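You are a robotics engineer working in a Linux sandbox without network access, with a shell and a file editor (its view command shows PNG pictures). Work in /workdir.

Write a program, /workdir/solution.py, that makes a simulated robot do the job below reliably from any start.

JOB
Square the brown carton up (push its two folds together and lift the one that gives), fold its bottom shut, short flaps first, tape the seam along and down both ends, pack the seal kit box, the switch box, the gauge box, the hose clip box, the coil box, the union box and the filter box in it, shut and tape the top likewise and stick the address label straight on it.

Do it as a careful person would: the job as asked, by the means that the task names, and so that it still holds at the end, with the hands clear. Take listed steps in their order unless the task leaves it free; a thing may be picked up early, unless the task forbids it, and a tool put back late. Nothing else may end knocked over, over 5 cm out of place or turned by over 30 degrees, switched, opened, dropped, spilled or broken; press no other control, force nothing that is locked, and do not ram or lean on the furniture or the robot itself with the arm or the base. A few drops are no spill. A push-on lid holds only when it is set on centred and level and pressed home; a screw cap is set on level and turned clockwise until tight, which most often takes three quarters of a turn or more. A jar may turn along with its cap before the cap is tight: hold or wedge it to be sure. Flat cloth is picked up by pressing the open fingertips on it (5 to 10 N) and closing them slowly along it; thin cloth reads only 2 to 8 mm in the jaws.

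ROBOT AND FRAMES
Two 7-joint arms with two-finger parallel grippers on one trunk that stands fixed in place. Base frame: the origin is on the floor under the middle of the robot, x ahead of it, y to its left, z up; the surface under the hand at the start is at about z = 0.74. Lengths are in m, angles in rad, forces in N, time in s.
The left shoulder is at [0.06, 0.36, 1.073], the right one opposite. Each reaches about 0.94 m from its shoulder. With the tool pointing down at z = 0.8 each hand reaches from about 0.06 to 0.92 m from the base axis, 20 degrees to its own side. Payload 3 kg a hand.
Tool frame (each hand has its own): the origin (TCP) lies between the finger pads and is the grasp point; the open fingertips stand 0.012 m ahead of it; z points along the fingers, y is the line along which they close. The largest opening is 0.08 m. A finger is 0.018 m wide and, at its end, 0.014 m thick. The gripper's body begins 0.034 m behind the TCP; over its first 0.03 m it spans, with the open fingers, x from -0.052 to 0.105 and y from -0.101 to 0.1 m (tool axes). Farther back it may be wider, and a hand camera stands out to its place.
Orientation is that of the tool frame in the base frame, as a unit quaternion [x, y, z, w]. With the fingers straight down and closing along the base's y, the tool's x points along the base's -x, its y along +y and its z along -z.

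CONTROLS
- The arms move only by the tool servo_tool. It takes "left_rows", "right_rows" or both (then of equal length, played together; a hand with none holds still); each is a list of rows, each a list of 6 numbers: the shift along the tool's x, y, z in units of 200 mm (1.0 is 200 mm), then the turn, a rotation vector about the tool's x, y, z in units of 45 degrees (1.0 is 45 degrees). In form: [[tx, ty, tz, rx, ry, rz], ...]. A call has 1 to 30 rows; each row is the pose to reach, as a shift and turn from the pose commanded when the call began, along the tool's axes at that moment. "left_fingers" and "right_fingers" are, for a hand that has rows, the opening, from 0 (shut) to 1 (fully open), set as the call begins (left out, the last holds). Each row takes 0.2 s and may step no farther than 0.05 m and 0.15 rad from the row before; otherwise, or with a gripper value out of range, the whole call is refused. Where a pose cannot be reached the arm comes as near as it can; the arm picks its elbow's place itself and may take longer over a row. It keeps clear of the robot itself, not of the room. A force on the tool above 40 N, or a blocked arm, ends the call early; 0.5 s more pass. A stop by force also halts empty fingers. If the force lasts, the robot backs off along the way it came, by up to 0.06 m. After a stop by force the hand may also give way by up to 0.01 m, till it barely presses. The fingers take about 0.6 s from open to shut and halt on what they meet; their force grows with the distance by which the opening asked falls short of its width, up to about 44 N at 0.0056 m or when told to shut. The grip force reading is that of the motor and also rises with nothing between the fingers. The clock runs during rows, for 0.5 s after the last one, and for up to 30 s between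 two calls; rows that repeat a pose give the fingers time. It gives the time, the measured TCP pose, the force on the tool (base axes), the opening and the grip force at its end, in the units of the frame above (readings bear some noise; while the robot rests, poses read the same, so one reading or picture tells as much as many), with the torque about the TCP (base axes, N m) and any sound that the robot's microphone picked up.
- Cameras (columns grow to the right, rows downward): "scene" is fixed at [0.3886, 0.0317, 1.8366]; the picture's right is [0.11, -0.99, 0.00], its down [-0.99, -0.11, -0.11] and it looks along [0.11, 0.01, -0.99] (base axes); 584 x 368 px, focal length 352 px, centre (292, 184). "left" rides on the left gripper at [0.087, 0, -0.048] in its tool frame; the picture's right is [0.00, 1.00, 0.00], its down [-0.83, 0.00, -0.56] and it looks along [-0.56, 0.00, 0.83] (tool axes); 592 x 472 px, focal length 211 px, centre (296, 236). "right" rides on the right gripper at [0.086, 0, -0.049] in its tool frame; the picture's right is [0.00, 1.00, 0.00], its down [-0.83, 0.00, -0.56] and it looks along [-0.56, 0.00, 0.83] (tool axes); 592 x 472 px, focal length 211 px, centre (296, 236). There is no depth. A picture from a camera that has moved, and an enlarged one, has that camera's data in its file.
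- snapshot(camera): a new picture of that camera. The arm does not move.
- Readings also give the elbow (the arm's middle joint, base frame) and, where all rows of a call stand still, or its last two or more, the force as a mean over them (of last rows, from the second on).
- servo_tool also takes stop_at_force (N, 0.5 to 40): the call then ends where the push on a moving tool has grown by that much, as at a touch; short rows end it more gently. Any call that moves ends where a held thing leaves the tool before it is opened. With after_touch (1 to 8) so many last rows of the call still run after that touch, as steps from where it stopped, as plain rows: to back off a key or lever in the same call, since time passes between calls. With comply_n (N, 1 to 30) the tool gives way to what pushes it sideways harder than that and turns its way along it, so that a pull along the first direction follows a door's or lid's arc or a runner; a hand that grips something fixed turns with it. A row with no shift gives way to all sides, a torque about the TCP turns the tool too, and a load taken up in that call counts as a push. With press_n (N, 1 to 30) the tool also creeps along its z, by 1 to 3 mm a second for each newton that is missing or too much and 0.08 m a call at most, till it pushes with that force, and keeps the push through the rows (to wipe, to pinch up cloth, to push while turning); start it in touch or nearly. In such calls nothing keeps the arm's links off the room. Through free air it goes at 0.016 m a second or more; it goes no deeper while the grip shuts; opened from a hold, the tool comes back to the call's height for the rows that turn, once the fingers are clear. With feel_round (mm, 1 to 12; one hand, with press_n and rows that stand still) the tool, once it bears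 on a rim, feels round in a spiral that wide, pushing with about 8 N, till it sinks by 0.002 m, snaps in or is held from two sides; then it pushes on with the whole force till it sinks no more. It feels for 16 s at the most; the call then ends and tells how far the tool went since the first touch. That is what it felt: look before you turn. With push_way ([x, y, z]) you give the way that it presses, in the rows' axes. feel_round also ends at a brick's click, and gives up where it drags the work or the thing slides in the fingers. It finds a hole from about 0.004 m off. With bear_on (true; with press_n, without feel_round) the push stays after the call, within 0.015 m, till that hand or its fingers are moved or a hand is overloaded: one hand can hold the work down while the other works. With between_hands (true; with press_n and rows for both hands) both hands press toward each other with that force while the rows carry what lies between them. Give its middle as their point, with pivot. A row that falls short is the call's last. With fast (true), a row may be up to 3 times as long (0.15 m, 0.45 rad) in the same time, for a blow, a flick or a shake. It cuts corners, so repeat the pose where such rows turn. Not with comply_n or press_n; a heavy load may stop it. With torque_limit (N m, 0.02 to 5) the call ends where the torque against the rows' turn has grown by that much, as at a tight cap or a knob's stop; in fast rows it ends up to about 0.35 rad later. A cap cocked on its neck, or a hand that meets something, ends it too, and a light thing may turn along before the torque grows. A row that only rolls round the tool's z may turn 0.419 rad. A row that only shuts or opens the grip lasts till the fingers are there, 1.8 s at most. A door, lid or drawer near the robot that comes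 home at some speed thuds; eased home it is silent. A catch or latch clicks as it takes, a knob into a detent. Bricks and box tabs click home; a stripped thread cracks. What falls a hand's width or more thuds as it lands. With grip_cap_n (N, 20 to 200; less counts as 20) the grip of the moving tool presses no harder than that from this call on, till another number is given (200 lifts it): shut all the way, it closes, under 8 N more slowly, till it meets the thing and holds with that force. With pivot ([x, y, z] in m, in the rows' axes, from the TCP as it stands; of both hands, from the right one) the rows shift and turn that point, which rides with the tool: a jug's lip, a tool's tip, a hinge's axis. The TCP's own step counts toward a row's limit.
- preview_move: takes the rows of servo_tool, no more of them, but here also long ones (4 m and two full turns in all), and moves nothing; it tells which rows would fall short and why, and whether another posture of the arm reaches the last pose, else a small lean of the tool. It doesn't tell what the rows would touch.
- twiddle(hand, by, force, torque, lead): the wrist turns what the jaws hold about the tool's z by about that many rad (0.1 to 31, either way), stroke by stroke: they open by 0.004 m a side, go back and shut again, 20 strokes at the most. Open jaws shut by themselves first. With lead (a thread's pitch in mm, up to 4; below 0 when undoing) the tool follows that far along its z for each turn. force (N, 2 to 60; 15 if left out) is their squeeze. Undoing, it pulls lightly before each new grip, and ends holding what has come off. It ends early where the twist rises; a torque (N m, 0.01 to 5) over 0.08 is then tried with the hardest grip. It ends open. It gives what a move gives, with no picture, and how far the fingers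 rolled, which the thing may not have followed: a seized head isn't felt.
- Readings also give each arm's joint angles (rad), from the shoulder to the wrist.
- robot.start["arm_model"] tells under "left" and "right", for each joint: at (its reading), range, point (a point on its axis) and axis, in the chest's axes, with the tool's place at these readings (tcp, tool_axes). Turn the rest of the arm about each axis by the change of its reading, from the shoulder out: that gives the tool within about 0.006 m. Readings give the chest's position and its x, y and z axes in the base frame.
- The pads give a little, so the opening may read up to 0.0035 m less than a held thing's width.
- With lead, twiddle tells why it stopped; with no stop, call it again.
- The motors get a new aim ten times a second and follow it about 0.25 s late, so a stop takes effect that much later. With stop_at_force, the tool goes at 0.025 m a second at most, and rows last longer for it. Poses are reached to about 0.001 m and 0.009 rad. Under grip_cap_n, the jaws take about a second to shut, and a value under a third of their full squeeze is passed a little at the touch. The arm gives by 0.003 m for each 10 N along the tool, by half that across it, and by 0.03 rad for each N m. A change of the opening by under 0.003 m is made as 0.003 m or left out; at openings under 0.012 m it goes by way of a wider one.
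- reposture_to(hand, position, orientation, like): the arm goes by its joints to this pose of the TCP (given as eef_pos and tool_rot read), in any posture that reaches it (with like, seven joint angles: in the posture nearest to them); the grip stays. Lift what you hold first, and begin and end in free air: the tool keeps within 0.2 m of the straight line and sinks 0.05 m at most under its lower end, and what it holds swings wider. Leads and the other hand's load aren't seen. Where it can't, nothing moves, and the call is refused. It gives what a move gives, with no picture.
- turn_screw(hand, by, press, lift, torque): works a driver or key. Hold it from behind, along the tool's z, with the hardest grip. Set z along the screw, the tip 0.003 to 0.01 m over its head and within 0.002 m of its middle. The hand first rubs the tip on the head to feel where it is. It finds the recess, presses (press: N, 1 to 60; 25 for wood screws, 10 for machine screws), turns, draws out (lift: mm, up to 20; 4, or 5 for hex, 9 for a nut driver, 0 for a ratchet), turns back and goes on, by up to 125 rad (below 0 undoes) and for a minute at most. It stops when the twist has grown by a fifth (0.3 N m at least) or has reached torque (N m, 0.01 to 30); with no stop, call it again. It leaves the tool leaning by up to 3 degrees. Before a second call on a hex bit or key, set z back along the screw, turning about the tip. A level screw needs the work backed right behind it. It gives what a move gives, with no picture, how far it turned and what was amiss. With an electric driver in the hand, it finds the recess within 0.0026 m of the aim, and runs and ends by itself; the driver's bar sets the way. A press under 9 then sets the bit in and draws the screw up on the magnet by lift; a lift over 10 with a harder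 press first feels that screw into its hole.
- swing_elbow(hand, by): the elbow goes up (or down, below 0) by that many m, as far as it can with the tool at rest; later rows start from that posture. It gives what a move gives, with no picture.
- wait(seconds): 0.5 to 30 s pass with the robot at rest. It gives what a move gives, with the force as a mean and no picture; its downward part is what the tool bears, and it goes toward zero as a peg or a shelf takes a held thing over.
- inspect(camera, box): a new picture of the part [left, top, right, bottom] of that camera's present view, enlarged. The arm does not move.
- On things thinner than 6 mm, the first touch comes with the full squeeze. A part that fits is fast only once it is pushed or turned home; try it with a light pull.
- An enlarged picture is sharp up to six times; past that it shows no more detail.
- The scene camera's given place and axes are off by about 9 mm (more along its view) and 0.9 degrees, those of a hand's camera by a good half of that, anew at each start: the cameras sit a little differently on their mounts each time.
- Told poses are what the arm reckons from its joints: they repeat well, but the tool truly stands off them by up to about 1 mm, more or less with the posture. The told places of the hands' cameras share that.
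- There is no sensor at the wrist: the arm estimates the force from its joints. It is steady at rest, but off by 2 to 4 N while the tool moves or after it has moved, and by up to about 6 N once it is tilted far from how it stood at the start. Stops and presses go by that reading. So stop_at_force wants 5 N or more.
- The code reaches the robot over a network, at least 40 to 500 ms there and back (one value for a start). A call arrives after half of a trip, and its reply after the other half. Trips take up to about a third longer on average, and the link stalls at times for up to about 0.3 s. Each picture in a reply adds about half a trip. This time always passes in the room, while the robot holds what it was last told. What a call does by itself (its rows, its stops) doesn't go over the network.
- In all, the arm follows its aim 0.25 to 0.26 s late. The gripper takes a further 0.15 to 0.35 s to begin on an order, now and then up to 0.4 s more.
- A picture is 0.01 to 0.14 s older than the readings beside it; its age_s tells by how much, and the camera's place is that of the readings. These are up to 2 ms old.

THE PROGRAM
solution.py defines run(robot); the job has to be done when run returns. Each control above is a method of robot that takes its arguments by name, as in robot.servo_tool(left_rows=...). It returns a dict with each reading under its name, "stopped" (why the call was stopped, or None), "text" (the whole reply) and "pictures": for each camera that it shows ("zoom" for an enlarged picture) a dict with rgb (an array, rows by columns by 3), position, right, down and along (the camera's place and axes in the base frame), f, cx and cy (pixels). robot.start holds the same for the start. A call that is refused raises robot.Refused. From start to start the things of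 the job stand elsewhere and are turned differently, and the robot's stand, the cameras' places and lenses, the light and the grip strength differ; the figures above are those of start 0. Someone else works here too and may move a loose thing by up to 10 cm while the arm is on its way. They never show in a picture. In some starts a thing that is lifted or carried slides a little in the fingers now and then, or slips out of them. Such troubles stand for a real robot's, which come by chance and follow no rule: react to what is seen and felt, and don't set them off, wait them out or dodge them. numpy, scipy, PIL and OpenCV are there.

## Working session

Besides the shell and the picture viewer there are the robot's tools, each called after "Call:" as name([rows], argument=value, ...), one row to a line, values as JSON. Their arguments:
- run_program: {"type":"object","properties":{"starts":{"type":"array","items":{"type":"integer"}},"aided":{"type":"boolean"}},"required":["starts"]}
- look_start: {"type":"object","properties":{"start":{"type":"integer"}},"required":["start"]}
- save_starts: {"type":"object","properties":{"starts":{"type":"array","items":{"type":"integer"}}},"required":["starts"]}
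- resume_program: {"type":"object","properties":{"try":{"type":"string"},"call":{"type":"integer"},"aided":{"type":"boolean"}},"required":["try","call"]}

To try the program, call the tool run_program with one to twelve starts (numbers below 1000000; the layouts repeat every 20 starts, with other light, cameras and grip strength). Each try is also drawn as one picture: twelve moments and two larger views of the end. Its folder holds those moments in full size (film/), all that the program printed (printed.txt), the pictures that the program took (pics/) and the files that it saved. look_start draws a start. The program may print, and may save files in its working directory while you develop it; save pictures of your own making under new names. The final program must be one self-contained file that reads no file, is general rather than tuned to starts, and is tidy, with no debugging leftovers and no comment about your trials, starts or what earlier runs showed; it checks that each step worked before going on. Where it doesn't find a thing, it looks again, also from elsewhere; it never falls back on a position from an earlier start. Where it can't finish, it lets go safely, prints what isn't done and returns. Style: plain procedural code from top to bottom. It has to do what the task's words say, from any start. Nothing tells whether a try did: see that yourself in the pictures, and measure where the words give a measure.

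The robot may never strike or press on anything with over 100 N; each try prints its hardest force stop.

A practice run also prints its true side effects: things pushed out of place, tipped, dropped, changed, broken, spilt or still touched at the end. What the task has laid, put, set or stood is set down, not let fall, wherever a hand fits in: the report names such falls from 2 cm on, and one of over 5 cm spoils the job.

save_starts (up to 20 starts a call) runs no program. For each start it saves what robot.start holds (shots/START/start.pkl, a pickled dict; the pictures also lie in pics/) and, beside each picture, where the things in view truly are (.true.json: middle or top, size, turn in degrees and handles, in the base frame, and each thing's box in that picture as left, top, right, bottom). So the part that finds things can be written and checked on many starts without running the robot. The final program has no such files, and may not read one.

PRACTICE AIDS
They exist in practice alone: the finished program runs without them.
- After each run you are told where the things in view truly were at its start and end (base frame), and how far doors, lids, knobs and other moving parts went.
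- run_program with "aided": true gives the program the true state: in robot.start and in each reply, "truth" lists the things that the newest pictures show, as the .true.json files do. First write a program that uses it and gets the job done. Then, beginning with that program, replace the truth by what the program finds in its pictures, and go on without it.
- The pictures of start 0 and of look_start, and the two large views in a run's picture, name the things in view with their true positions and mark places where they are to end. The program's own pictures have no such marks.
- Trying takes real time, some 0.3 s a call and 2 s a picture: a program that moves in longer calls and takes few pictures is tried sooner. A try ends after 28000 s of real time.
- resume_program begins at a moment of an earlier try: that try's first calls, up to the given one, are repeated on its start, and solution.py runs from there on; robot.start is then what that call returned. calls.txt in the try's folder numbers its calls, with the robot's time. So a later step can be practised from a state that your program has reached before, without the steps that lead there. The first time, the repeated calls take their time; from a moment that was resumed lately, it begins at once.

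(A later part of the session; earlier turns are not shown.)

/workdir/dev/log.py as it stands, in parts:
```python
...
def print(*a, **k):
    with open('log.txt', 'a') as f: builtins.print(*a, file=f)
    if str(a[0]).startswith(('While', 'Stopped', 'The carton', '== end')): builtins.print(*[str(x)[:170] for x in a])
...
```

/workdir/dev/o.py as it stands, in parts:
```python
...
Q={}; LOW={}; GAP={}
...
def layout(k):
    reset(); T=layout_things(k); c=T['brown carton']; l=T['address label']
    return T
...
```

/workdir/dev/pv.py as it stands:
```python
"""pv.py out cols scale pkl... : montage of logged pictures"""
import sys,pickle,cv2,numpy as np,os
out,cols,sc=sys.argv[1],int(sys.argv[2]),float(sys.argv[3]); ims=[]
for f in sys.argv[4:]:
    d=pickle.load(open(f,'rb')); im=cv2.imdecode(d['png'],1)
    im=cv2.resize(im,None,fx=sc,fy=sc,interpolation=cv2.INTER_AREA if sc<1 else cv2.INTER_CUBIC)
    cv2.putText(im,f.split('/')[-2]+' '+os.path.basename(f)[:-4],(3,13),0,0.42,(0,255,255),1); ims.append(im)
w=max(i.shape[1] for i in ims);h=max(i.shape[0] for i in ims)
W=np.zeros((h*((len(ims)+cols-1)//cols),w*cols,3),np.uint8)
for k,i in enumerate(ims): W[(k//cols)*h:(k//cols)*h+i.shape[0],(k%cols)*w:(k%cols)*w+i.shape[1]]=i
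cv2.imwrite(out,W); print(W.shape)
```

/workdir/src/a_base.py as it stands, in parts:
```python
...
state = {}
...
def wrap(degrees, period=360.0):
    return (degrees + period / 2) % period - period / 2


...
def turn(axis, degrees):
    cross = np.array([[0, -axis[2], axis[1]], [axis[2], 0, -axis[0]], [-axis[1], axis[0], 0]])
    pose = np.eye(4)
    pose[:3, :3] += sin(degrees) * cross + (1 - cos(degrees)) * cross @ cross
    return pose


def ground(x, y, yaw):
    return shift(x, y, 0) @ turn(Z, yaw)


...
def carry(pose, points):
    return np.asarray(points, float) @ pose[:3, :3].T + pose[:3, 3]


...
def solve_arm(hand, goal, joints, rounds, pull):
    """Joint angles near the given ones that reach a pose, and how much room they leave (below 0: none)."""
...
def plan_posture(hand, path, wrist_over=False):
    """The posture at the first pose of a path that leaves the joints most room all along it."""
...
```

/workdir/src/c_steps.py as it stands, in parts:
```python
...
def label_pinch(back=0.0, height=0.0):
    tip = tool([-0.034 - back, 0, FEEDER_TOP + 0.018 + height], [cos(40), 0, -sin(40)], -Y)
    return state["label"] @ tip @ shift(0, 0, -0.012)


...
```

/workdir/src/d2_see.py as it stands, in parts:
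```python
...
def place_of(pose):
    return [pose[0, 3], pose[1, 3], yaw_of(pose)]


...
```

```bash
cd /workdir && cat src/d1_fit.py src/d2_see.py
```

```text
# ---------------------------------------------------------------- pictures

# Hue, its spread and the least saturation, once the table's grey has been made neutral.
COLOURS = {"card": (30, 6, 0.27), "tape": (29, 7, 0.57), "orange": (21, 6, 0.55), "purple": (267, 22, 0.2),
           "red": (0, 12, 0.4), "blue": (220, 16, 0.38), "green": (125, 35, 0.22), "yellow": (49, 9, 0.5)}


def project(view, points):
    local = carry(view["back"], points)
    return view["f"] * local[..., :2] / np.maximum(local[..., 2:], 0.02) + view["centre"]


def on_level(view, pixel, height):
    """The point at a given height that a pixel shows."""
    camera = np.linalg.inv(view["back"])
    ray = camera[:3, :3] @ np.r_[(pixel - view["centre"]) / view["f"], 1]
    return camera[:3, 3] + ray * (height - camera[2, 3]) / min(ray[2], -0.01)


def sample(image, pixels):
    """The picture's values at an array of pixels, and 0 outside it."""
    pixels = np.atleast_3d(pixels).astype(np.float32)
    return cv2.remap(image, pixels, None, cv2.INTER_LINEAR, borderValue=0)


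def silhouette(view, parts):
    """A mask of what convex parts, each given by its corners, cover in a picture."""
    mask = np.zeros(view["rgb"].shape[:2], np.uint8)
    for part in parts:
        corners = np.clip(16 * project(view, part), -1e6, 1e6).astype(np.int32)
        cv2.fillConvexPoly(mask, cv2.convexHull(corners), 1, cv2.LINE_8, 4)
    return mask


def table_grey(rgb):
    pixels = rgb[120:280, 100:500].reshape(-1, 3)
    grey = pixels[pixels.min(axis=1) > 0.7 * pixels.max(axis=1)]
    return np.median(grey[grey.sum(axis=1) <= np.percentile(grey.sum(axis=1), 60)], axis=0)


def look(hand):
    """A picture from a hand's camera, with its colours balanced and the hand itself masked out."""
    picture = call("snapshot", camera=hand)["pictures"][hand]
    rgb = cv2.GaussianBlur(picture["rgb"].astype(np.float32), (0, 0), 0.7)
    if hand not in state["greys"]:
        state["greys"][hand] = table_grey(rgb)
    camera = tool(picture["position"], picture["along"], picture["right"]) @ state["mounts"][hand]
    view = {"hand": hand, "back": np.linalg.inv(camera), "f": picture["f"], "maps": {},
            "centre": np.array([picture["cx"], picture["cy"]]) - 0.5, "rgb": rgb / state["greys"][hand]}
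    view["hsv"] = cv2.cvtColor(view["rgb"], cv2.COLOR_RGB2HSV)
    fingers = [[[x, side * (opening(hand) / 2 + y), z] for x in (-0.016, 0.017)
                for y, z in ((-0.006, 0.018), (0.021, 0.018), (-0.004, -0.04), (0.05, -0.04))] for side in (1, -1)]
    view["free"] = 1.0 - silhouette(view, carry(pose_of(hand), fingers)).astype(np.float32)
    view["free"][int(picture["cy"] + 0.6 * picture["f"]):] = 0
    return view


def likeness(view, colours):
    """For each pixel, from 1 (has one of these colours) to -1 (has none); 0 where the hand hides it."""
    if colours not in view["maps"]:
        hue, saturation, value = cv2.split(view["hsv"])
        margins = []
        for colour in colours.split():
            if colour in COLOURS:
                middle, spread, least = COLOURS[colour]
                margins.append(np.minimum(3 - 3 * np.abs(wrap(hue - middle)) / spread, 20 * (saturation - least)))
            else:
                bright = {"white": 4 * (value - 1.5), "dark": 5 * (1.5 - value), "grey": 1}[colour]
                margins.append(np.minimum(20 * (0.2 - saturation), bright))
        view["maps"][colours] = (np.clip(np.max(margins, axis=0), -1, 1) * view["free"]).astype(np.float32)
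    return view["maps"][colours]


def blobs(view, colours, height, depth):
    """The middles of the larger patches of a colour, taken to lie at a height over the table's front part."""
    region = cuboid(np.eye(4), (state["edge"] - 0.03, -0.85, height), (depth, state["side"] + 0.03, height))
    mask = (likeness(view, colours) > 0) * silhouette(view, [region])
    _, _, stats, middles = cv2.connectedComponentsWithStats(cv2.morphologyEx(mask, cv2.MORPH_CLOSE, np.ones((3, 3))))
    found = []
    for index in np.argsort(-stats[:, 4]):
        point = on_level(view, middles[index], height)
        span = stats[index, 2:4].max() * carry(view["back"], point)[2] / view["f"]
        if index and stats[index, 4] > 25 and 0.015 < span < 0.22:
            found.append(point[:2])
    return found[:8]


# ---------------------------------------------------------------- fitting shapes to pictures
# A model turns a list of values, and the view it is wanted for, into convex parts.

def overlap(model, values, views, colours):
    total = 0.0
    for view in views:
        mask = silhouette(view, model(values, view))
        total += cv2.mean(likeness(view, colours), mask)[0] * cv2.countNonZero(mask)
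    return total


def search(model, starts, strides, views, colours):
    """From the best of some starting values, step toward those whose outline covers most of the colour."""
    best, values = max(((overlap(model, start, views, colours), np.array(start, float)) for start in starts),
                       key=lambda pair: pair[0])
    moves = [sign * row for row in np.diag(strides) if row.any() for sign in (1, -1)]
    for scale in (1, 0.5, 0.25, 0.12):
        for _ in range(12):
            before = best
            for step in moves:
                score = overlap(model, values + scale * step, views, colours)
                if score > best:
                    best, values = score, values + scale * step
            if best == before:
                break
    return values


def outline(view, parts):
    """Places along the outline of the parts: weights on their corners, and outward directions in the picture."""
    corners = [project(view, part).astype(np.float32) for part in parts]
    first = np.cumsum([0] + [len(part) for part in parts])
    hulls = [cv2.convexHull(points, returnPoints=False)[:, 0] for points in corners]
    pixels, weights, normals = np.vstack(corners), [], []
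    for offset, hull in zip(first, hulls):
        for start, end in zip(offset + hull, offset + np.roll(hull, -1)):
            side = pixels[end] - pixels[start]
            count = int(min(np.linalg.norm(side) / 3, 60))
            row = np.zeros((count, len(pixels)))
            row[:, end] = (np.arange(count) + 0.5) / max(count, 1)
            row[:, start] = 1 - row[:, end]
            weights.append(row)
            normals += [unit([side[1], -side[0]])] * count if count else []
    weights, normals = np.vstack(weights), np.reshape(normals, (-1, 2))
    places, keep = project(view, weights @ np.vstack(parts)), np.ones(len(weights), bool)
    for points, hull in zip(corners, hulls):
        sides = np.roll(points[hull], -1, axis=0) - points[hull]
        for beyond in (0.2, 3):
            offsets = (places + beyond * normals)[:, None] - points[hull]
            keep &= (sides[:, 0] * offsets[..., 1] - sides[:, 1] * offsets[..., 0] <= 0).any(axis=1)
    return weights[keep], normals[keep]


def match_edges(view, parts, colours, reach):
    """For the places on an outline, the nearest sharp edge where the colour ends; and how many could be seen."""
    weights, normals = outline(view, parts)
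    if not len(weights):
        return weights, normals, normals, 0
    offsets = np.arange(-reach - 3, reach + 3.1, 0.5)
    places = project(view, weights @ np.vstack(parts))
    rays = places[:, None] + offsets[:, None] * normals[:, None]
    rgb, like = sample(view["rgb"], rays), sample(likeness(view, colours), rays)
    slope = np.linalg.norm(rgb[:, 2:] - rgb[:, :-2], axis=2)
    left, here, right = slope[:, 4:-6], slope[:, 5:-5], slope[:, 6:-4]
    fitting = (like[:, :-12] + like[:, 2:-10] > 0.3) & (like[:, 12:] < -0.3) & (here >= left) & (here > right)
    strength = np.where(fitting, here / (1 + (offsets[6:-6] / reach) ** 2), 0)
    rows, best = np.arange(len(weights)), strength.argmax(axis=1)
    left, here, right = left[rows, best], here[rows, best], right[rows, best]
    distance = offsets[6:-6][best] + 0.25 * (right - left) / np.maximum(2 * here - left - right, 1e-6)
    seen = sample(view["free"], rays).min(axis=1) > 0.9
    found = seen & (strength[rows, best] > 0.04)
    return weights[found], normals[found], (places + distance[:, None] * normals)[found], seen.sum()


def edge_misses(view, parts, weights, normals, edges):
    return ((project(view, weights @ np.vstack(parts)) - edges) * normals).sum(axis=1)


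def edge_share(views, parts, colours):
    """The share of the outline that lies on an edge of the colour."""
    hits, seen = 0, 0
    for view in views:
        *match, count = match_edges(view, parts, colours, 2)
        hits, seen = hits + (np.abs(edge_misses(view, parts, *match)) < 1.4).sum(), seen + count
    return hits / max(seen, 20)


def refine(model, values, spreads, views, colours, reaches=(4, 2)):
    """Fit the values to the edges in the pictures; each value is expected within about its spread."""
    def misses(change):
        return np.concatenate([0.5 * change] + [edge_misses(view, model(values + spreads * change, view), *match[:3])
                                                for view, match in zip(views, matches)])

    values, spreads, change = np.array(values, float), np.array(spreads, float), np.zeros(len(values))
    for reach in reaches:
        matches = [match_edges(view, model(values + spreads * change, view), colours, reach) for view in views]
        change = least_squares(misses, change, loss="soft_l1", f_scale=0.4, max_nfev=15).x
    values = values + spreads * change
    return values, edge_share(views, model(values, views[0]), colours)


# ---------------------------------------------------------------- the shapes of the things

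def cuboid(pose, low, high):
    return carry(pose, [[x, y, z] for x in (low[0], high[0]) for y in (low[1], high[1]) for z in (low[2], high[2])])


def disc(pose, middle, radius, heights):
    return carry(pose, [[middle[0] + radius * cos(angle), middle[1] + radius * sin(angle), z]
                        for angle in range(0, 360, 18) for z in heights])


def carton_shape(lie, values):
    """Walls and flaps, from x, y, yaw, the angle between the walls, and the angles of the four upper flaps."""
    x, y, yaw, rack, *flaps = values
    side = 0.085 * np.array([cos(rack), sin(rack), 0])
    body = ground(x, y, yaw) @ {
        "lying": tool([0, -side[0], TABLE + CARD + side[1]], -X, -Y),
        "bottom up": shift(0, 0, BOTTOM_RIM - 0.0505),
        "on end": tool([0, 0, TABLE + HALF_LONG + CARD], -X, Z) @ turn(Z, 90 - rack),
        "upright": shift(0, 0, TOP_RIM - 0.0505)}[lie]
    parts = []
    for index, flap in enumerate(flaps):
        sign, long = 1 - 2 * (index % 2), index > 1
        middle, half, rim = (side, HALF_LONG, 0.0505) if long else (HALF_LONG * X, 0.085, 0.047)
        wall = body @ shift(*(sign * middle)) @ turn(Z, 90 - 90 * sign + (0 if long else rack - 180))
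        parts.append(cuboid(wall, (-half, 0, -rim), (half, CARD, rim)))
        for end, angle in ((1, flap), (-1, 0 if lie in ("lying", "bottom up") else 90)):
            hinge = wall @ shift(0, CARD / 2, end * rim) @ turn(X, end * min(angle, 90))
            parts.append(cuboid(hinge, (SLOT - half, -CARD / 2, 0), (half - SLOT, CARD / 2, end * (0.0855 if long else 0.0845))))
    return parts


def box_shape(size, values, floor=TABLE):
    half = np.array(size) / 2
    return [cuboid(raised(ground(*values), floor + half[2]), -half, half)]


def gun_shape(values, view=None):
    gun = raised(ground(*values), TABLE)
    return [cuboid(gun, (-0.058, -0.011, 0.0143), (0.068, 0.011, 0.0437)), disc(gun, ROLL, ROLL_RADIUS, (0.005, 0.053))]


def label_shape(values, height):
    return box_shape((0.114, 0.076, 0.0002), values, height)


# ---------------------------------------------------------------- where to look from

def place_of(pose):
    return [pose[0, 3], pose[1, 3], yaw_of(pose)]


def overview(hand):
    """A picture from high over the hand's half of the table."""
    visit(hand, shift(0.36, 0.29 * HANDS[hand] - 0.05, TABLE + 0.45) @ turn(Y, -10) @ down(0, 0, 0))
    return look(hand)


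def views_round(hand, point, yaws, height):
    """Pictures of a point on the table, one by one, from those of several sides that the arm gets to."""
    for yaw in yaws:
        pose = ground(*point, yaw) @ down(0.086 - 0.5 * height, 0, TABLE + height)
        if plan_posture(hand, [pose])[0] > 0.05:
            with suppress(Failed):
                travel(hand, pose)
                yield look(hand)


def seek(name, finder, *sources):
    """Look for a thing in one picture after another till it is found."""
    for view in chain(*sources):
        pose = finder([view])
        if pose is not None:
            return pose
    raise Failed(f"the {name} is nowhere to be seen")


# ---------------------------------------------------------------- the table and the cameras

def calibrate():
    """Find how the cameras really sit on the hands, from pictures of the flat carton from several sides."""
    def mount(values):
        return shift(*values[:3]) @ turn(X, values[3]) @ turn(Y, values[4]) @ turn(Z, values[5])

    def flat(values, view=None):
        return carton_shape("lying", [*values[:3], FLAT_RACK, 0, 0, 0, 0])

    def as_seen(values, view):
        error = mount(values[3:9] if view["hand"] == "left" else values[9:])
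        return carry(np.linalg.inv(error @ view["back"]) @ view["back"], flat(values))

    starts = [[x, y, yaw] for x in (0.4, 0.5, 0.6, 0.7) for y in (-0.2, -0.1, 0, 0.1) for yaw in (-25, 0, 25)]
    views = [overview(hand) for hand in HANDS]
    place = search(flat, starts, (0.03, 0.03, 8), views, "card")
    middle = carry(ground(*place), [0, -0.085, 0])[:2]
    for hand, yaws in (("left", (-20, -75, -130)), ("right", (-15, 40, 90))):
        views += views_round(hand, middle, yaws, 0.3)
        views.append(overview(hand))
    values, _ = refine(as_seen, place.tolist() + [0] * 12, [0.02, 0.02, 5] + 2 * ([0.005] * 3 + [0.5] * 3),
                       views, "card", (10, 5, 2, 2))
    if min(edge_share([view], as_seen(values, view), "card") for view in views) < 0.5:
        raise Failed("the pictures of the flat carton do not agree")
    state["mounts"] = {"left": mount(values[3:9]), "right": mount(values[9:])}
    state.update(lie="lying", carton=ground(*values[:3]), rack=FLAT_RACK, flaps=np.zeros(4))


def see_table(views):
    """Find the table's front edge and left side, and the foot of the leaflet at its back."""
    xs, ys = np.arange(0.2, 1.05, 0.004), np.arange(-0.5, 0.8, 0.004)
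    points = np.stack(np.meshgrid(xs, ys, [TABLE], indexing="ij"), axis=-1)[:, :, 0]
    top, white = (sum(sample(likeness(view, colours), project(view, points)) for view in views) > 0
                  for colours in ("dark card", "white"))
    state["edge"] = xs[np.argmax(top[:, ys < 0.35].mean(axis=1) > 0.7)]
    front = (xs > state["edge"]) & (xs < state["edge"] + 0.35)
    state["side"] = ys[::-1][np.argmax(top[front].mean(axis=0)[::-1] > 0.6)]
    state["leaflet"] = xs[np.argmax((white[:, ys < 0.35].sum(axis=1) > 60) & (xs > state["edge"] + 0.3))]


# ---------------------------------------------------------------- the loose things

def find(model, groups, views, colours, least=0.55):
    """The best fit of a thing that lies on a level, from several groups of starts; None if none is good."""
    fits = [refine(model, search(model, starts, (0.008, 0.008, 8), views, colours), (0.005, 0.005, 6), views, colours)
            for starts in groups]
    values, share = max(fits, key=lambda fit: fit[1], default=(None, 0))
    return ground(*values) if share > least else None


def at_blobs(views, colours, height, depth, yaws):
    places = []
    for place in [place for view in views for place in blobs(view, colours, height, depth)]:
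        if all(np.linalg.norm(place - other) > 0.02 for other in places):
            places.append(place)
    return [[[*place, yaw] for yaw in yaws] for place in places]


def find_box(name, views, near=None):
    size, colour = BOXES[name]["size"], BOXES[name]["colour"]
    groups = [[place_of(near)]] if near is not None else at_blobs(
        views, colour, TABLE + size[2] / 2, state["leaflet"] - 0.015, range(0, 180, 20))
    return find(lambda values, view: box_shape(size, values), groups, views, colour)


def find_gun(views, near=None):
    groups = [[place_of(near)]] if near is not None else at_blobs(
        views, "blue", TABLE + 0.03, state["leaflet"], range(0, 360, 15))
    return find(gun_shape, groups, views, "blue tape")


def find_label(views, height, near=None):
    groups = [[place_of(near)]] if near is not None else at_blobs(
        views, "white", height, state["leaflet"] + 0.2, range(-90, 90, 15))
    label = find(lambda values, view: label_shape(values, height), groups, views, "white", 0.75)
    return None if label is None else ground(*label[:2, 3], wrap(yaw_of(label), 180))


def still_there(name, old, new):
    if new is None or apart(old, new)[0] > 0.02 or apart(old, new)[1] > 0.25:
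        raise Failed(f"the {name} is no longer where it was seen")
    return new


def see_boxes():
    """Find the boxes that are not packed yet, looking from more sides for any that the first pictures miss."""
    field = state["leaflet"] - 0.18, state["side"] - 0.33
    first = [overview("left"), *views_round("left", field, (-90,), 0.36)]
    for name in state["boxes"]:
        box = find_box(name, first)
        state["boxes"][name] = box if box is not None else seek(
            name, lambda views: find_box(name, views), first, views_round("left", field, (-30, -150, 30), 0.36),
            map(overview, HANDS), views_round("right", (state["edge"] + 0.25, -0.35), (0, 70), 0.36), map(overview, ["right"]))


def confirm_box(name):
    old = state["boxes"][name]
    state["boxes"][name] = still_there(name, old, find_box(name, [look("left")], old))
    return state["boxes"][name]


def see_gun():
    field = state["edge"] + 0.2, state["gun"][1, 3] if "gun" in state else -0.45
    state["gun"] = seek("tape gun", find_gun, map(look, ["right"]), views_round("right", field, (0, 50, -50), 0.36),
                        map(overview, ["right"]))


def confirm_gun():
    state["gun"] = still_there("tape gun", state["gun"], find_gun([look("right")], state["gun"]))


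def handle_tilt():
    """The angle of the held gun's handle about the line on which the jaws close, from how wide it looks."""
    def handle(values, view):
        held = pose_of("right") @ shift(0, values[0], 0) @ turn(Z, values[1]) @ turn(Y, values[2])
        return [cuboid(held, (0.02, -0.011, -0.012), (0.09, 0.011, 0))]

    return search(handle, [[0, 0, tilt] for tilt in range(-20, 21, 4)], (0.002, 2, 2), [look("right")], "blue")[2]


def see_gun_tilt():
    state["gun tilt"] = handle_tilt() - state["gun level"]
    if abs(state["gun tilt"]) > 15:
        raise Failed("the tape gun has slid too far in the fingers")


def see_label():
    field = state["leaflet"] - 0.04, state["feeder"][1, 3] if "feeder" in state else -0.33
    state["label"] = state["feeder"] = seek("label", lambda views: find_label(views, FEEDER_TOP), map(look, ["right"]),
                                            views_round("right", field, (0, 40, -40), 0.33))


def confirm_label():
    state["label"] = still_there("label", state["label"], find_label([look("right")], FEEDER_TOP, state["label"]))


def see_label_on_carton():
    """Whether the label lies flat on the carton's top."""
    label = find_label([look(hand) for hand in HANDS], TOP_RIM + CARD, state["carton"] @ shift(0, -0.044, 0))
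    if label is not None:
        state["label"] = label
    return label is not None


# ---------------------------------------------------------------- the carton

def fit_carton(lie, places, views):
    """The carton's values in one lie that fit the pictures best, and the share of its outline that matches."""
    def model(values, view):
        return carton_shape(lie, values)

    racks = (FLAT_RACK, 45, 90, 130) if lie == "lying" else (90,)
    folds = [(0, 0, 0, 0)]
    if lie in ("bottom up", "upright"):
        folds += [(62, 62, 0, 0), (88, 88, 52, 52), (90, 90, 90, 90)]
    free = np.full(4, len(folds) > 1)
    found = [search(model, [[*place, rack, *fold] for place in places], [0.02, 0.02, 6] + [0] * 5, views, "card")
             for rack in racks for fold in folds]
    values = search(model, found, [0.005, 0.005, 2, 8 * (lie == "lying"), *(24 * free)], views, "card")
    return refine(model, values, [0.005, 0.005, 2, 2, *(1 + 5 * free)], views, "card", (5, 3, 2))


def see_carton(guesses):
    """Look at the carton with both hands clear, first for the guessed lies and poses, then for any."""
    park()
    views = [look(hand) for hand in HANDS]
    fits = [(*fit_carton(lie, [place_of(pose)], views), lie) for lie, pose in guesses.items()]
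    if max(share for _, share, _ in fits) < 0.65:
        views += [overview(hand) for hand in HANDS]
        places = [state["carton"][:2, 3] + (x, y) for x in (-0.07, 0, 0.07) for y in (-0.07, 0, 0.07)]
        fits = [(*fit_carton(lie, [(*place, yaw_of(pose) + yaw) for place in places], views), lie)
                for lie, pose in guesses.items() for yaw in (0, 35, -35, 70, -70)]
        park()
    values, share, lie = max(fits, key=lambda fit: fit[1])
    if share < 0.5:
        raise Failed("the carton cannot be made out")
    state.update(lie=lie, carton=ground(*values[:3]), rack=values[3], flaps=np.minimum(values[4:], 90))
    return lie


def follow_carton(views):
    """Where these pictures put the carton, taken in the shape in which it was last seen."""
    def model(values, view):
        return carton_shape(state["lie"], [*values, state["rack"], *state["flaps"]])

    old = place_of(state["carton"])
    new, share = refine(model, search(model, [old], (0.02, 0.02, 6), views, "card"), (0.004, 0.004, 2), views, "card")
    old, old_share = refine(model, old, (0.002, 0.002, 1), views, "card")
    return ground(*(new if share > old_share + 0.1 else old))


def confirm_carton(*hands):
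    distance, angle = apart(state["carton"], follow_carton([look(hand) for hand in hands]))
    if distance > 0.008 or angle > 0.08:
        raise Failed("the carton is no longer where it was seen")


def see_inside(name):
    """Whether the box lies in the open carton."""
    lane, colour = BOXES[name]["stow"][0], BOXES[name]["colour"].replace("white", "grey")
    visit("left", state["carton"] @ down(0, lane * CAMERA_OFFSET, TABLE + 0.265, 90 * lane))
    view = look("left")
    state["carton"] = follow_carton([view, look("right")])
    inside = silhouette(view, [cuboid(state["carton"], (-0.115, -0.08, TABLE + 0.005), (0.115, 0.08, TABLE + 0.07))])
    patch = cv2.morphologyEx((likeness(view, colour) > 0) * inside, cv2.MORPH_CLOSE, np.ones((3, 3)))
    return cv2.morphologyEx(patch, cv2.MORPH_OPEN, np.ones((9, 9))).sum() > 250


def see_tape(rim):
    """Whether tape, richer in colour than the card beside it, lies along the seam and down both ends."""
    carton, top = state["carton"], rim + CARD
    views = [look(hand) for hand in HANDS]
    views += islice(views_round("left", carry(carton, [0.12, 0, 0])[:2], (-115, -100), top - TABLE + 0.17), 1)
    park()
    strips = [(Z, [[x, y, top] for x in np.linspace(-0.105, 0.105, 15)]) for y in (-0.007, 0.007)]
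    strips += [(end * X, [[end * (HALF_LONG + CARD), 0, top - z] for z in np.linspace(0.012, 0.032, 6)]) for end in (1, -1)]
    for normal, points in strips:
        richer = np.zeros(len(points))
        for view in views:
            facing = unit(carry(np.linalg.inv(view["back"] @ carton), [0, 0, 0]) - points[0]) @ normal
            left, middle, right = (sample(view["hsv"][..., 1] * view["free"],
                                          project(view, carry(carton, np.add(points, y * Y)))[None])[0] for y in (0.055, 0, -0.055))
            if facing > 0.15:
                richer = np.maximum(richer, middle - np.maximum(np.maximum(left, right), 0.38))
        if (richer > 0.05).mean() < 0.8:
            return False
    return True
```

```bash
cd /workdir && cat dev/lg.sh dev/o.py dev/lab.py dev/x1.py dev/log.py dev/build.py; dev/lg.sh 098_start14 'stage 10' 24 330
```

```text
#!/bin/bash
# lg.sh RUN from_pattern nlines
sed 's/  */ /g; s/servo_tool: stopped in//; s/the force on the tool passed its limit at/LIMIT/; s/(the readings are from.\{0,40\} L \[/L [/; s/the force on the tool changed by as much as was asked; the commanded/touch/' /workdir/runs/$1/log.txt | grep -v '^While' | grep -A${3:-999} -m1 "${2:-stage 0}" | cut -c1-${4:-200}
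"""kinematic dry run of the real sources with stubbed vision"""
import pickle,types,time,sys,json,glob,os
os.chdir('/workdir')
for f in ('a_base','b_const','c_steps','d1_fit','d2_see','e_job'): exec(compile(open('src/%s.py'%f).read(),f,'exec'))
sys.path.insert(0,'/workdir/dev')
from layouts import things as layout_things
np.set_printoptions(precision=2,suppress=True,linewidth=170)
Q={}; LOW={}; GAP={}
def reset():
    begin(types.SimpleNamespace(start=pickle.load(open('/workdir/shots/6/start.pkl','rb'))))
    Q.update({h:np.array(state['reply'][h+'_joint angles']) for h in HANDS}); LOW.clear()
    state['aim']={h:arm_chain(h,Q[h])[0] for h in HANDS}
def pose_of(h): return state['aim'][h] if 'aim' in state else np.eye(4)
def note(h,r,tag):
    if r<LOW.get(h,(9,))[0]: LOW[h]=(round(float(r),2),tag,Q[h].copy())
def move(paths,step=0.045,grip=None,touch=None):
    for h,path in paths.items():
        for k,P in enumerate(path):
            a=state['aim'][h]; d,an=apart(a,P)
            if touch==6: P=blend(a,P,0.3)
            for part in steps(0,1,1+int(max(d/0.06,an/0.25))):
                Q[h],r=solve_arm(h,blend(a,P,part),Q[h],5,0.1); note(h,r,(sys._getframe(2).f_code.co_name,*np.round(P[:3,3],2).tolist()))
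            state['aim'][h]=P
    return touch==6
def travel(h,*path,wrist_over=False):
    r,q=plan_posture(h,path,wrist_over)
    if q is None: print('  NO POSTURE',h,sys._getframe(1).f_code.co_name,path[0][:3,3]); return
    Q[h]=q; state['aim'][h]=path[0]
def call(*a,**k): pass
def opening(h): return GAP.get(h,0.022)
for _n in ('confirm_carton','see_gun','confirm_gun','see_gun_tilt','see_label','confirm_label'): globals()[_n]=lambda *a:None
handle_tilt=lambda:0
def confirm_box(n): return state['boxes'][n]
_pb=pick_box
def pick_box(name,g,onward):
    GAP['left']=grasp_width(name,state['boxes'][name],g); return _pb(name,g,onward)
def rep(tag,least=9):
    if min([v[0] for v in LOW.values()]+[9])<least: print(tag,*['%s %s'%(h[0],v) for h,v in sorted(LOW.items()) if v[0]<least])
    LOW.clear()
def layout(k):
    reset(); T=layout_things(k); c=T['brown carton']; l=T['address label']
    return T
reset()
exec(open('/workdir/dev/o.py').read())
print(state['arms']['right']['range'].T)
def pinch(label,cam,back=0,height=0):
    return label@tool([-0.034-back,0,FEEDER_TOP+0.018+height],[cos(40),0,-sin(40)],cam*Y)@shift(0,0,-0.012)
def over(carton,cam,x,height,y=-0.044):
    return carton@tool([x-0.015,y,TOP_RIM+CARD+height],[cos(60),0,-sin(60)],cam*Y)@shift(0,0,-0.034)
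for c in ((0.545,-0.08,30),(0.48,-0.03,30),(0.51,-0.08,30),(0.48,-0.08,-15),(0.54,-0.08,-15)):
    C=ground(*c)
    for cam in (1,-1):
        r,q=plan_posture('right',[over(C,cam,0.045,0.16),over(C,cam,0.045,0.07),over(C,cam,0,0),over(C,cam,-0.04,0.03),over(C,cam,-0.04,0.15)],True)
        print(c,cam,'%.2f'%r,q)
for k in range(20):
    T=layout(k); l=T['address label']; L=ground(*l['centre'][:2],wrap(l['yaw']+90,180)); out=[]
    for cam in (1,-1):
        r,q=plan_posture('right',[pinch(L,cam,0.03,0.08),pinch(L,cam,0.03),pinch(L,cam),pinch(L,cam,0,0.16)],True)
        out+=['%.2f'%r,q]
    print(k,np.array(place_of(L)),*out)

_go=go
def shot(tag):
    DEV['tag']='x'; r=call('snapshot',camera='right'); Ci=np.linalg.inv(state['carton'])
    print(tag,DEV['n'],'w',opening('right'),'F',np.round(Ci[:3,:3]@force_on('right'),1),[(np.round(1000*(carry(Ci,t['centre'])-[0,0,TOP_RIM+CARD])),np.round(1000*carry(np.linalg.inv(pose_of('right')),t['centre']))) for t in r['truth'] if 'address' in t['name']])
def go(hand,*p,**k):
    if hand=='right' and k.get('step')==[0.004, 0.004, 0.006, 0.03]:
        shot('open')
        for P in [blend(state['aim'][hand],p[0],t) for t in steps(0,1,2)]+[blend(p[0],p[1],t) for t in steps(0,1,2)]+[p[2]]:
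            _go(hand,P,P,P,step=0.004); shot('back')
        _go(hand,p[3]); shot('up'); raise SystemExit
    if hand=='right' and len(p)==18:
        shot('over')
        for i in (0,6,12): _go(hand,*p[i:i+6],**k); shot('lay')
        return
    return _go(hand,*p,**k)


# ================= DEV logging
import pickle, base64, traceback
DEV = dict(n=0, k=0, T={}, stage='')
import builtins
def print(*a, **k):
    with open('log.txt', 'a') as f: builtins.print(*a, file=f)
    if str(a[0]).startswith(('While', 'Stopped', 'The carton', '== end')): builtins.print(*[str(x)[:170] for x in a])
np.set_printoptions(precision=3, suppress=True, linewidth=200)
_call = call
def call(control, **a):
    DEV['n'] += 1
    try:
        r = _call(control, **a)
    except Failed as e:
        DEV['n'] -= 1
        print('      REFUSED', control, a.get('hand'), np.round(a.get('position', [0]), 3), str(e)[25:300])
        raise
    snd = [v for k, v in r.items() if 'sound' in k and v]
    if r.get('stopped') or snd:
        print('      call %d t=%.0f %s: %s %s' % (DEV['n'], r['t'], control, (r['stopped'] or '')[:100], snd or ''), 'L', r['left_eef_pos'], r['left_ft_force'], 'R', r['right_eef_pos'], r['right_ft_force'])
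    if 'fell short' in r['text'] or 'falls short' in r['text']:
        print('      call %d' % DEV['n'], [l for l in r['text'].split('\n') if 'short' in l][:2])
    for h in HANDS:
        f = np.linalg.norm(r.get(h + '_ft_force', 0))
        if f > 27: print('      call %d force %s %.0f at' % (DEV['n'], h, f), r[h + '_eef_pos'])
    if r.get('pictures'):
        for cam, pic in r['pictures'].items():
            d = {k: v for k, v in pic.items() if k != 'rgb'}
            src = a.get('camera')
            d.update(png=cv2.imencode('.png', pic['rgb'][..., ::-1])[1], truth=r.get('truth'), cam=src, zoom=cam == 'zoom', tag=DEV.get('tag'), stage=DEV['stage'], k=DEV['k'],
                     hands={h: pose_of(h) for h in HANDS}, gaps={h: opening(h) for h in HANDS}, t=state['reply']['t'], n=DEV['n'])
            pickle.dump(d, open('v%03d_%s_%s.pkl' % (DEV['n'], DEV.get('tag'), src), 'wb'))
        DEV['T'].update({t['name']: t for t in r.get('truth') or []})
    return r

def _tagged(name, after=None):
    f = globals()[name]
    def g(*a, **k):
        old = DEV.get('tag'); DEV['tag'] = name.replace('_', '')
        try:
            r = f(*a, **k)
            if after: after(r, *a)
            return r
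        finally: DEV['tag'] = old
    globals()[name] = g
def _truth(name):
    return next((t for t in state['reply'].get('truth') or [] if t['name'] == name), None)
def _err(pose, name, period=90):
    t = DEV['T'].get(name)
    if t is None: return ''
    c = t['handles'][0] if 'gun' in name else t['centre']
    return 'err %s %.1f' % (np.round(1000 * (pose[:2, 3] - c[:2]), 1), wrap(yaw_of(pose) - t['yaw'], period))
def _carton_note(r, *a):
    print('    carton', r, np.array(place_of(state['carton'])), 'rack %.1f' % state['rack'], np.round(state['flaps']), 'share %.2f' % DEV['share'], _err(state['carton'], 'brown carton'))
_fit_carton = fit_carton
def fit_carton(lie, places, views):
    r = _fit_carton(lie, places, views); DEV['share'] = max(r[1], DEV['share'] if DEV.get('share_n') == DEV['n'] else 0); DEV['share_n'] = DEV['n']
    if len(places) > 1: print('      wide search', lie, '%.2f' % r[1])
    return r
_follow = follow_carton
def follow_carton(views):
    r = _follow(views); d = apart(r, state['carton'])
    if d[0] > 0.004 or d[1] > 0.03: print('      follow', DEV['n'], 'moved %.1f mm %.1f deg' % (1000 * d[0], np.degrees(d[1])))
    return r
_tagged('see_carton', _carton_note)
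_tagged('confirm_box', lambda r, n: print('    ', n, np.array(place_of(r)), _err(r, n)))
_tagged('confirm_gun', lambda r: print('     gun', np.array(place_of(state['gun'])), _err(state['gun'], 'blue tape gun', 360)))
_tagged('confirm_label', lambda r: print('     label', np.array(place_of(state['label'])), _err(state['label'], 'address label')))
_tagged('see_label_on_carton', lambda r: print('     label on carton', r, np.array(place_of(np.linalg.inv(state['carton']) @ state['label']))))
_tagged('see_gun_tilt', lambda r: abs(state['gun tilt']) > 2.5 and print('     gun tilt %.1f' % state['gun tilt']))
_tagged('take_gun', lambda r: print('     grip', state['reply']['right_grasp_force'], 'left q', state['reply']['left_joint angles']))
_tagged('see_tape', lambda r, rim: print('     tape', r))
_tagged('see_inside', lambda r, n: r or print('     not inside', n))
_tagged('choose_spot', lambda r: print('    table', state['edge'], state['side'], state['leaflet'], 'spot', state['spot']))
for _n in ('calibrate', 'see_boxes', 'see_gun', 'see_label', 'confirm_carton'): _tagged(_n)

_move1 = move
def move(paths, **k):
    try: return _move1(paths, **k)
    except Failed as e:
        if 'short' in str(e): print('      call', DEV['n'], 'ASTRAY', *[(h, pose_of(h)[:3, 3], paths[h][-1][:3, 3], state['reply'][h + '_joint angles']) for h in paths])
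        raise

def _wrap_stage(i, name, fn):
    def stage():
        if i < DEV.get('from', 0): return
        if i > DEV.get('upto', 99): raise SystemExit
        DEV['stage'] = i; DEV['tag'] = 'stage'
        print('== stage %d %s: call %d t=%.0f' % (i, name, DEV['n'], state['reply']['t']))
        pickle.dump(dict(n=DEV['n'], state={k: v for k, v in state.items() if k not in ('robot', 'reply')}), open('state%d.pkl' % i, 'wb'))
        fn()
    return name, stage
STAGES[:] = [_wrap_stage(i, *s) for i, s in enumerate(STAGES)]
_begin = begin
def begin(robot):
    if RESUME:
        saved = pickle.loads(base64.b64decode(RESUME[1]))
        state.update(saved['state'], robot=robot, reply=robot.start)
        DEV.update(n=saved['n']); DEV['from'] = RESUME[0]
    else:
        _begin(robot)
    DEV['upto'] = UPTO
_back_off = back_off
def back_off():
    e = __import__('sys').exc_info()[1]
    if e is not None and not isinstance(e, (Failed, GivenUp)): traceback.print_exc(file=__import__('sys').stdout)
    _back_off()
_run = run
def run(robot):
    try: _run(robot)
    except SystemExit: pass
    print('== end: call %d t=%.0f' % (DEV['n'], state['reply']['t']))
"""build.py [final] [truth] [from=RUN:STAGE] [upto=N]"""
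import sys,base64,glob,os
a=sys.argv[1:]; opt=dict(x.split('=') for x in a if '=' in x)
R=lambda f:open('/workdir/'+f).read()
parts=['src/a_base.py','src/b_const.py','src/c_steps.py']+(['dev/hooks.py'] if 'truth' in a else ['src/d1_fit.py','src/d2_see.py'])+['src/e_job.py']
s=''.join(map(R,parts))
if 'final' not in a:
    res=None
    if 'from' in opt:
        run,st=opt['from'].split(':'); f=glob.glob('/workdir/runs/%s/state%s.pkl'%(run if '_' in run else run+'_*',st))[0]
        import pickle; print('resume',os.path.basename(os.path.dirname(f)),'call',pickle.load(open(f,'rb'))['n'])
        res=(int(st),base64.b64encode(open(f,'rb').read()).decode())
    s+='\nRESUME=%r\nUPTO=%s\n'%(res,opt.get('upto',99))+R('dev/log.py')
    if 'extra' in opt: s+=R('dev/'+opt['extra']+'.py')
open('/workdir/solution.py','w').write(s); compile(s,'solution.py','exec')
== stage 10 sticking the label on: call 422 t=880
 carton upright [ 0.55 -0.079 -14.558] rack 89.6 [90. 90. 87. 87.] share 0.96 err [21.6 84.2] 0.4
 label [ 0.914 -0.212 -12.554] err [ 0.2 -1.6] 0.4
 call 441 t=917  row 4 (right hand): the arm was blocked (forearm on something outside); the commanded pos L [0.5877, -0.0115, 0.8597] [1.0, 1.2, 2.0] R [0.8431, -0.1955, 0.8577] [-1.3, 1.8, 2.0]
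 carton upright [ 0.549 -0.078 -14.112] rack 89.8 [90. 90. 88. 88.] share 0.97 err [21. 84.9] -0.1
 label on carton False [ 0.387 -0.04 1.558]
 label [ 0.914 -0.211 -12.482] err [ 0.2 -1.3] 0.5
 call 459 t=948  row 4 (right hand): the arm was blocked (forearm on something outside); the commanded pos L [0.5877, -0.0106, 0.8595] [1.8, 0.9, 2.1] R [0.8437, -0.1946, 0.8579] [0.6, 1.2, 1.8]
 carton upright [ 0.549 -0.078 -13.665] rack 89.8 [90. 90. 87. 87.] share 0.97 err [20.6 84.7] 0.3
 label on carton False [ 0.387 -0.043 1.183]
 label [ 0.913 -0.212 -12.383] err [-0.5 -1.7] 0.6
 call 477 t=980  row 4 (right hand): the arm was blocked (forearm on something outside); the commanded pos L [0.5862, -0.0113, 0.8597] [1.1, 2.6, 0.5] R [0.8425, -0.1955, 0.8579] [-0.1, 3.1, 2.8]
 carton upright [ 0.548 -0.078 -13.207] rack 89.9 [90. 90. 86. 87.] share 0.97 err [19.9 85. ] -0.2
 label on carton False [ 0.386 -0.047 0.824]
 label [ 0.914 -0.211 -12.554] err [-0.2 -1.1] 0.4
 call 495 t=1012  row 4 (right hand): the arm was blocked (forearm on something outside); the commanded pos L [0.5846, -0.0105, 0.8596] [-0.7, 3.5, 2.9] R [0.8432, -0.1954, 0.8571] [-0.2, 0.2, 1.2]
 carton upright [ 0.547 -0.077 -12.687] rack 89.8 [90. 90. 87. 87.] share 0.99 err [19.2 85.6] 0.3
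 label on carton False [ 0.387 -0.05 0.133]
 label [ 0.914 -0.212 -12.544] err [ 0.2 -1.9] 0.5
 call 513 t=1044  row 4 (right hand): the arm was blocked (forearm on something outside); the commanded pos L [0.5838, -0.0087, 0.8594] [-0.7, 2.6, 4.2] R [0.8434, -0.1945, 0.8575] [-0.5, 0.6, -0.4]
 carton upright [ 0.547 -0.077 -12.275] rack 89.8 [90. 90. 87. 87.] share 0.97 err [17.8 85.8] -0.3
 label on carton False [ 0.388 -0.053 -0.269]
Stopped: could not stick the label on. Not done: sticking the label on.
== end: call 523 t=1059
```

```bash
cd /workdir && ls runs/099_start12 | head -40; ls runs/098_start14 | tail -30; sed -n 420,445p runs/098_start14/calls.txt | cut -c1-260
```

```text
calls.txt
film
film.png
log.txt
pics
printed.txt
solution.py
state10.pkl
v435_confirmcarton_left.pkl
v436_confirmcarton_right.pkl
v442_seecarton_left.pkl
v443_seecarton_right.pkl
v445_seelabel_right.pkl
v447_confirmcarton_left.pkl
v450_confirmlabel_right.pkl
v456_x_right.pkl
v458_x_right.pkl
v460_x_right.pkl
v462_x_right.pkl
v464_x_right.pkl
v466_x_right.pkl
v468_x_right.pkl
v470_x_right.pkl
v472_x_right.pkl
v474_x_right.pkl
v476_x_right.pkl
v450_seelabeloncarton_left.pkl
v451_seelabeloncarton_right.pkl
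v453_seelabel_right.pkl
v455_confirmcarton_left.pkl
v458_confirmlabel_right.pkl
v466_seecarton_left.pkl
v467_seecarton_right.pkl
v468_seelabeloncarton_left.pkl
v469_seelabeloncarton_right.pkl
v471_seelabel_right.pkl
v473_confirmcarton_left.pkl
v476_confirmlabel_right.pkl
v484_seecarton_left.pkl
v485_seecarton_right.pkl
v486_seelabeloncarton_left.pkl
v487_seelabeloncarton_right.pkl
v489_seelabel_right.pkl
v491_confirmcarton_left.pkl
v494_confirmlabel_right.pkl
v502_seecarton_left.pkl
v503_seecarton_right.pkl
v504_seelabeloncarton_left.pkl
v505_seelabeloncarton_right.pkl
v507_seelabel_right.pkl
v509_confirmcarton_left.pkl
v512_confirmlabel_right.pkl
v520_seecarton_left.pkl
v521_seecarton_right.pkl
v522_seelabeloncarton_left.pkl
v523_seelabeloncarton_right.pkl
420 876.8 s reposture_to
421 876.9 s snapshot
422 880.1 s reposture_to
423 882.5 s reposture_to
424 885.8 s reposture_to
425 885.8 s snapshot
426 885.9 s snapshot
427 889.5 s servo_tool
428 892.7 s servo_tool
429 895.1 s servo_tool
430 897.3 s reposture_to
431 900.6 s reposture_to
432 900.7 s snapshot
433 900.8 s snapshot
434 905.4 s reposture_to
435 905.4 s snapshot
436 908.8 s reposture_to
437 908.9 s snapshot
438 912.2 s servo_tool
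439 915.2 s reposture_to
440 915.2 s snapshot
441 916.6 s servo_tool
442 918.4 s servo_tool
443 921.3 s servo_tool
444 924.3 s reposture_to
445 926.1 s servo_tool
```

```bash
cd /workdir && cat > dev/lab2.py <<'EOF'
exec(open('/workdir/dev/o.py').read())
def links(hand,joints):
    model, chest = state["arms"][hand], state["chest"]
    pose, points = chest, []
    for point, axis, change in zip(model["point"], model["axis"], joints - model["at"]):
        points.append(carry(pose, point))
        swing = turn(axis, np.degrees(change)); swing[:3, 3] = point - swing[:3, :3] @ point
        pose = pose @ swing
    return np.array(points)
if __name__=='__main__':
  print(state['arms']['right']['range'].T)
  print(links('right',Q['right']), state['reply']['right_elbow'])
  for k in range(20):
    T=layout(k); l=T['address label']; L=ground(*l['centre'][:2],wrap(l['yaw']+90,180)); state['label']=L
    r,q=plan_posture('right',[label_pinch(0.03, 0.08), label_pinch(0.03), label_pinch(), label_pinch(0.03, 0.2)],True)
    q2=solve_arm('right',label_pinch(),q,8,0.1)[0]; P=links('right',q2)
    print(k,np.array(place_of(L)),'%.2f'%r,q2,'elbow',P[3],'wrist',P[5])
EOF
python3 dev/lab2.py
```

```text
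[[-2.86 -1.73 -2.86  0.1  -2.86 -0.58 -3.65]
 [ 2.86  1.73  2.86  3.04  2.86  3.12  2.08]]
[[ 0.06 -0.36  1.07]
 [ 0.06 -0.36  1.07]
 [ 0.08 -0.36  1.39]
 [ 0.16 -0.34  1.38]
 [ 0.53 -0.24  1.29]
 [ 0.53 -0.24  1.29]
 [ 0.61 -0.22  1.18]] [0.1599, -0.3361, 1.3828]
0 [ 0.82 -0.34 -2.  ] 0.28 [ 1.    1.17 -1.01  1.77  2.38  0.42 -3.04] elbow [ 0.28 -0.14  1.16] wrist [ 0.61 -0.24  0.97]
1 [ 0.71 -0.28 15.  ] 0.30 [ 1.37  1.17 -1.2   2.24  2.53  0.84 -3.27] elbow [ 0.2  -0.08  1.17] wrist [ 0.5  -0.25  0.98]
2 [ 0.84 -0.45  0.  ] 0.38 [ 0.72  1.12 -0.95  1.7   2.31  0.54 -3.2 ] elbow [ 0.33 -0.21  1.17] wrist [ 0.64 -0.36  0.98]
3 [ 0.78 -0.44 16.  ] 0.16 [-0.82  0.88  0.59  2.05 -0.47 -0.38 -1.92] elbow [ 0.29 -0.54  1.22] wrist [ 0.52 -0.48  0.91]
4 [ 0.88 -0.3   5.  ] 0.30 [ 0.79  1.14 -0.84  1.52  2.2   0.36 -3.07] elbow [ 0.32 -0.18  1.16] wrist [ 0.66 -0.24  0.97]
5 [ 0.69 -0.35  0.  ] 0.24 [ 1.39  1.24 -1.21  2.27  2.58  0.7  -3.09] elbow [ 0.19 -0.07  1.15] wrist [ 0.49 -0.26  0.97]
6 [ 0.79 -0.3   0.  ] 0.29 [ 1.15  1.19 -1.06  1.87  2.43  0.45 -3.02] elbow [ 0.25 -0.11  1.15] wrist [ 0.58 -0.21  0.97]
7 [ 0.84 -0.25  0.  ] 0.22 [ 1.    1.17 -0.9   1.6   2.25  0.25 -2.91] elbow [ 0.28 -0.13  1.15] wrist [ 0.63 -0.16  0.96]
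8 [ 0.75 -0.28  8.  ] 0.32 [ 1.27  1.18 -1.13  2.05  2.5   0.64 -3.16] elbow [ 0.22 -0.09  1.16] wrist [ 0.54 -0.22  0.97]
9 [  0.82  -0.4  -25.  ] 0.27 [ 0.08  0.73 -0.16  1.7  -1.96  0.25  0.74] elbow [ 0.33 -0.35  1.25] wrist [ 0.65 -0.39  1.02]
10 [  0.8   -0.36 -35.  ] 0.45 [ 0.94  1.06 -0.94  1.97 -0.06 -0.1  -0.36] elbow [ 0.29 -0.16  1.19] wrist [ 0.57 -0.3   0.95]
11 [ 0.74 -0.36  8.  ] 0.33 [ 1.17  1.16 -1.17  2.14  2.5   0.8  -3.27] elbow [ 0.25 -0.11  1.17] wrist [ 0.53 -0.31  0.98]
12 [ 0.91 -0.31 -8.  ] 0.27 [ 0.38  1.04 -0.29  1.51  0.5  -0.22 -1.64] elbow [ 0.36 -0.27  1.17] wrist [ 0.65 -0.27  0.91]
13 [ 0.69 -0.3   0.  ] 0.22 [ 1.45  1.19 -1.17  2.23  2.58  0.57 -3.07] elbow [ 0.17 -0.07  1.16] wrist [ 0.48 -0.21  0.97]
14 [  0.91  -0.21 -13.  ] 0.45 [ 0.73  1.19 -0.68  1.42  0.28 -0.02 -0.97] elbow [ 0.33 -0.19  1.13] wrist [ 0.66 -0.2   0.92]
15 [ 0.79 -0.4   0.  ] 0.38 [ 0.99  1.15 -1.08  1.91  2.44  0.6  -3.17] elbow [ 0.29 -0.15  1.17] wrist [ 0.59 -0.31  0.98]
16 [  0.74  -0.26 -14.  ] 0.31 [ 0.2   0.57 -0.04  1.96 -2.17  0.37  0.92] elbow [ 0.3  -0.32  1.29] wrist [ 0.58 -0.27  1.03]
17 [ 0.84 -0.25  0.  ] 0.22 [ 1.    1.17 -0.9   1.6   2.25  0.25 -2.91] elbow [ 0.28 -0.13  1.15] wrist [ 0.63 -0.16  0.96]
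18 [  0.78  -0.32 -12.  ] 0.23 [-0.06  0.64  0.11  1.85 -2.31  0.31  0.87] elbow [ 0.31 -0.37  1.28] wrist [ 0.61 -0.34  1.03]
19 [ 0.79 -0.4   0.  ] 0.38 [ 0.99  1.15 -1.08  1.91  2.44  0.6  -3.17] elbow [ 0.29 -0.15  1.17] wrist [ 0.59 -0.31  0.98]
```

```bash
cd /workdir && ls runs/099_start12/*.pkl | grep _x_ | tr '\n' ' '; grep -v '^ *call' runs/099_start12/log.txt | cut -c1-200 | tail -14; python3 dev/pv.py /tmp/a.png 4 0.7 $(ls runs/099_start12/*_x_*.pkl | head -8)
```

```text
runs/099_start12/v456_x_right.pkl runs/099_start12/v458_x_right.pkl runs/099_start12/v460_x_right.pkl runs/099_start12/v462_x_right.pkl runs/099_start12/v464_x_right.pkl runs/099_start12/v466_x_right.pkl runs/099_start12/v468_x_right.pkl runs/099_start12/v470_x_right.pkl runs/099_start12/v472_x_right.pkl runs/099_start12/v474_x_right.pkl runs/099_start12/v476_x_right.pkl     carton upright [  0.556  -0.084 -15.101] rack 91.5 [90. 90. 85. 85.] share 0.96 err [20.1 83.9] -0.1
     label [ 0.908 -0.308 -8.118] err [-1.2  1.1] -0.1
over 456 w 0.0002 F [-1.1 -0.4  0.1] [(array([ 38., -46.,  75.]), array([ 2.,  6., 59.]))]
lay 458 w 0.0002 F [-0.7  0.3 -1. ] [(array([ 29., -45.,  42.]), array([ 2., -9., 57.]))]
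lay 460 w 0.0002 F [-1.7 -1.2  0.9] [(array([ 19., -45.,  29.]), array([  2., -23.,  50.]))]
lay 462 w 0.0002 F [-2.9 -4.1  5.8] [(array([ 16., -45.,  15.]), array([  1., -32.,  40.]))]
open 464 w 0.0302 F [-1.4 -1.3 -1.7] [(array([  9., -46.,  12.]), array([  2., -25.,  40.]))]
back 466 w 0.0302 F [-1.5 -0.7 -0.8] [(array([  8., -45.,   6.]), array([  1., -30.,  43.]))]
back 468 w 0.0302 F [-1.5 -0.8  0.5] [(array([  7., -46.,  -1.]), array([  2., -34.,  50.]))]
back 470 w 0.0302 F [-0.7 -0.5 -1.9] [(array([  7., -46.,  -1.]), array([  1., -47.,  58.]))]
back 472 w 0.0302 F [-1.3 -0.1 -1.6] [(array([  7., -46.,  -1.]), array([  2., -60.,  65.]))]
back 474 w 0.0302 F [-1.9 -0.8 -2. ] [(array([  7., -46.,  -1.]), array([  1., -51.,  99.]))]
up 476 w 0.0302 F [-0.8 -2.2 -1.3] [(array([  7., -46.,  -1.]), array([  2.,   9., 203.]))]
== end: call 476 t=978
(660, 1656, 3)
```

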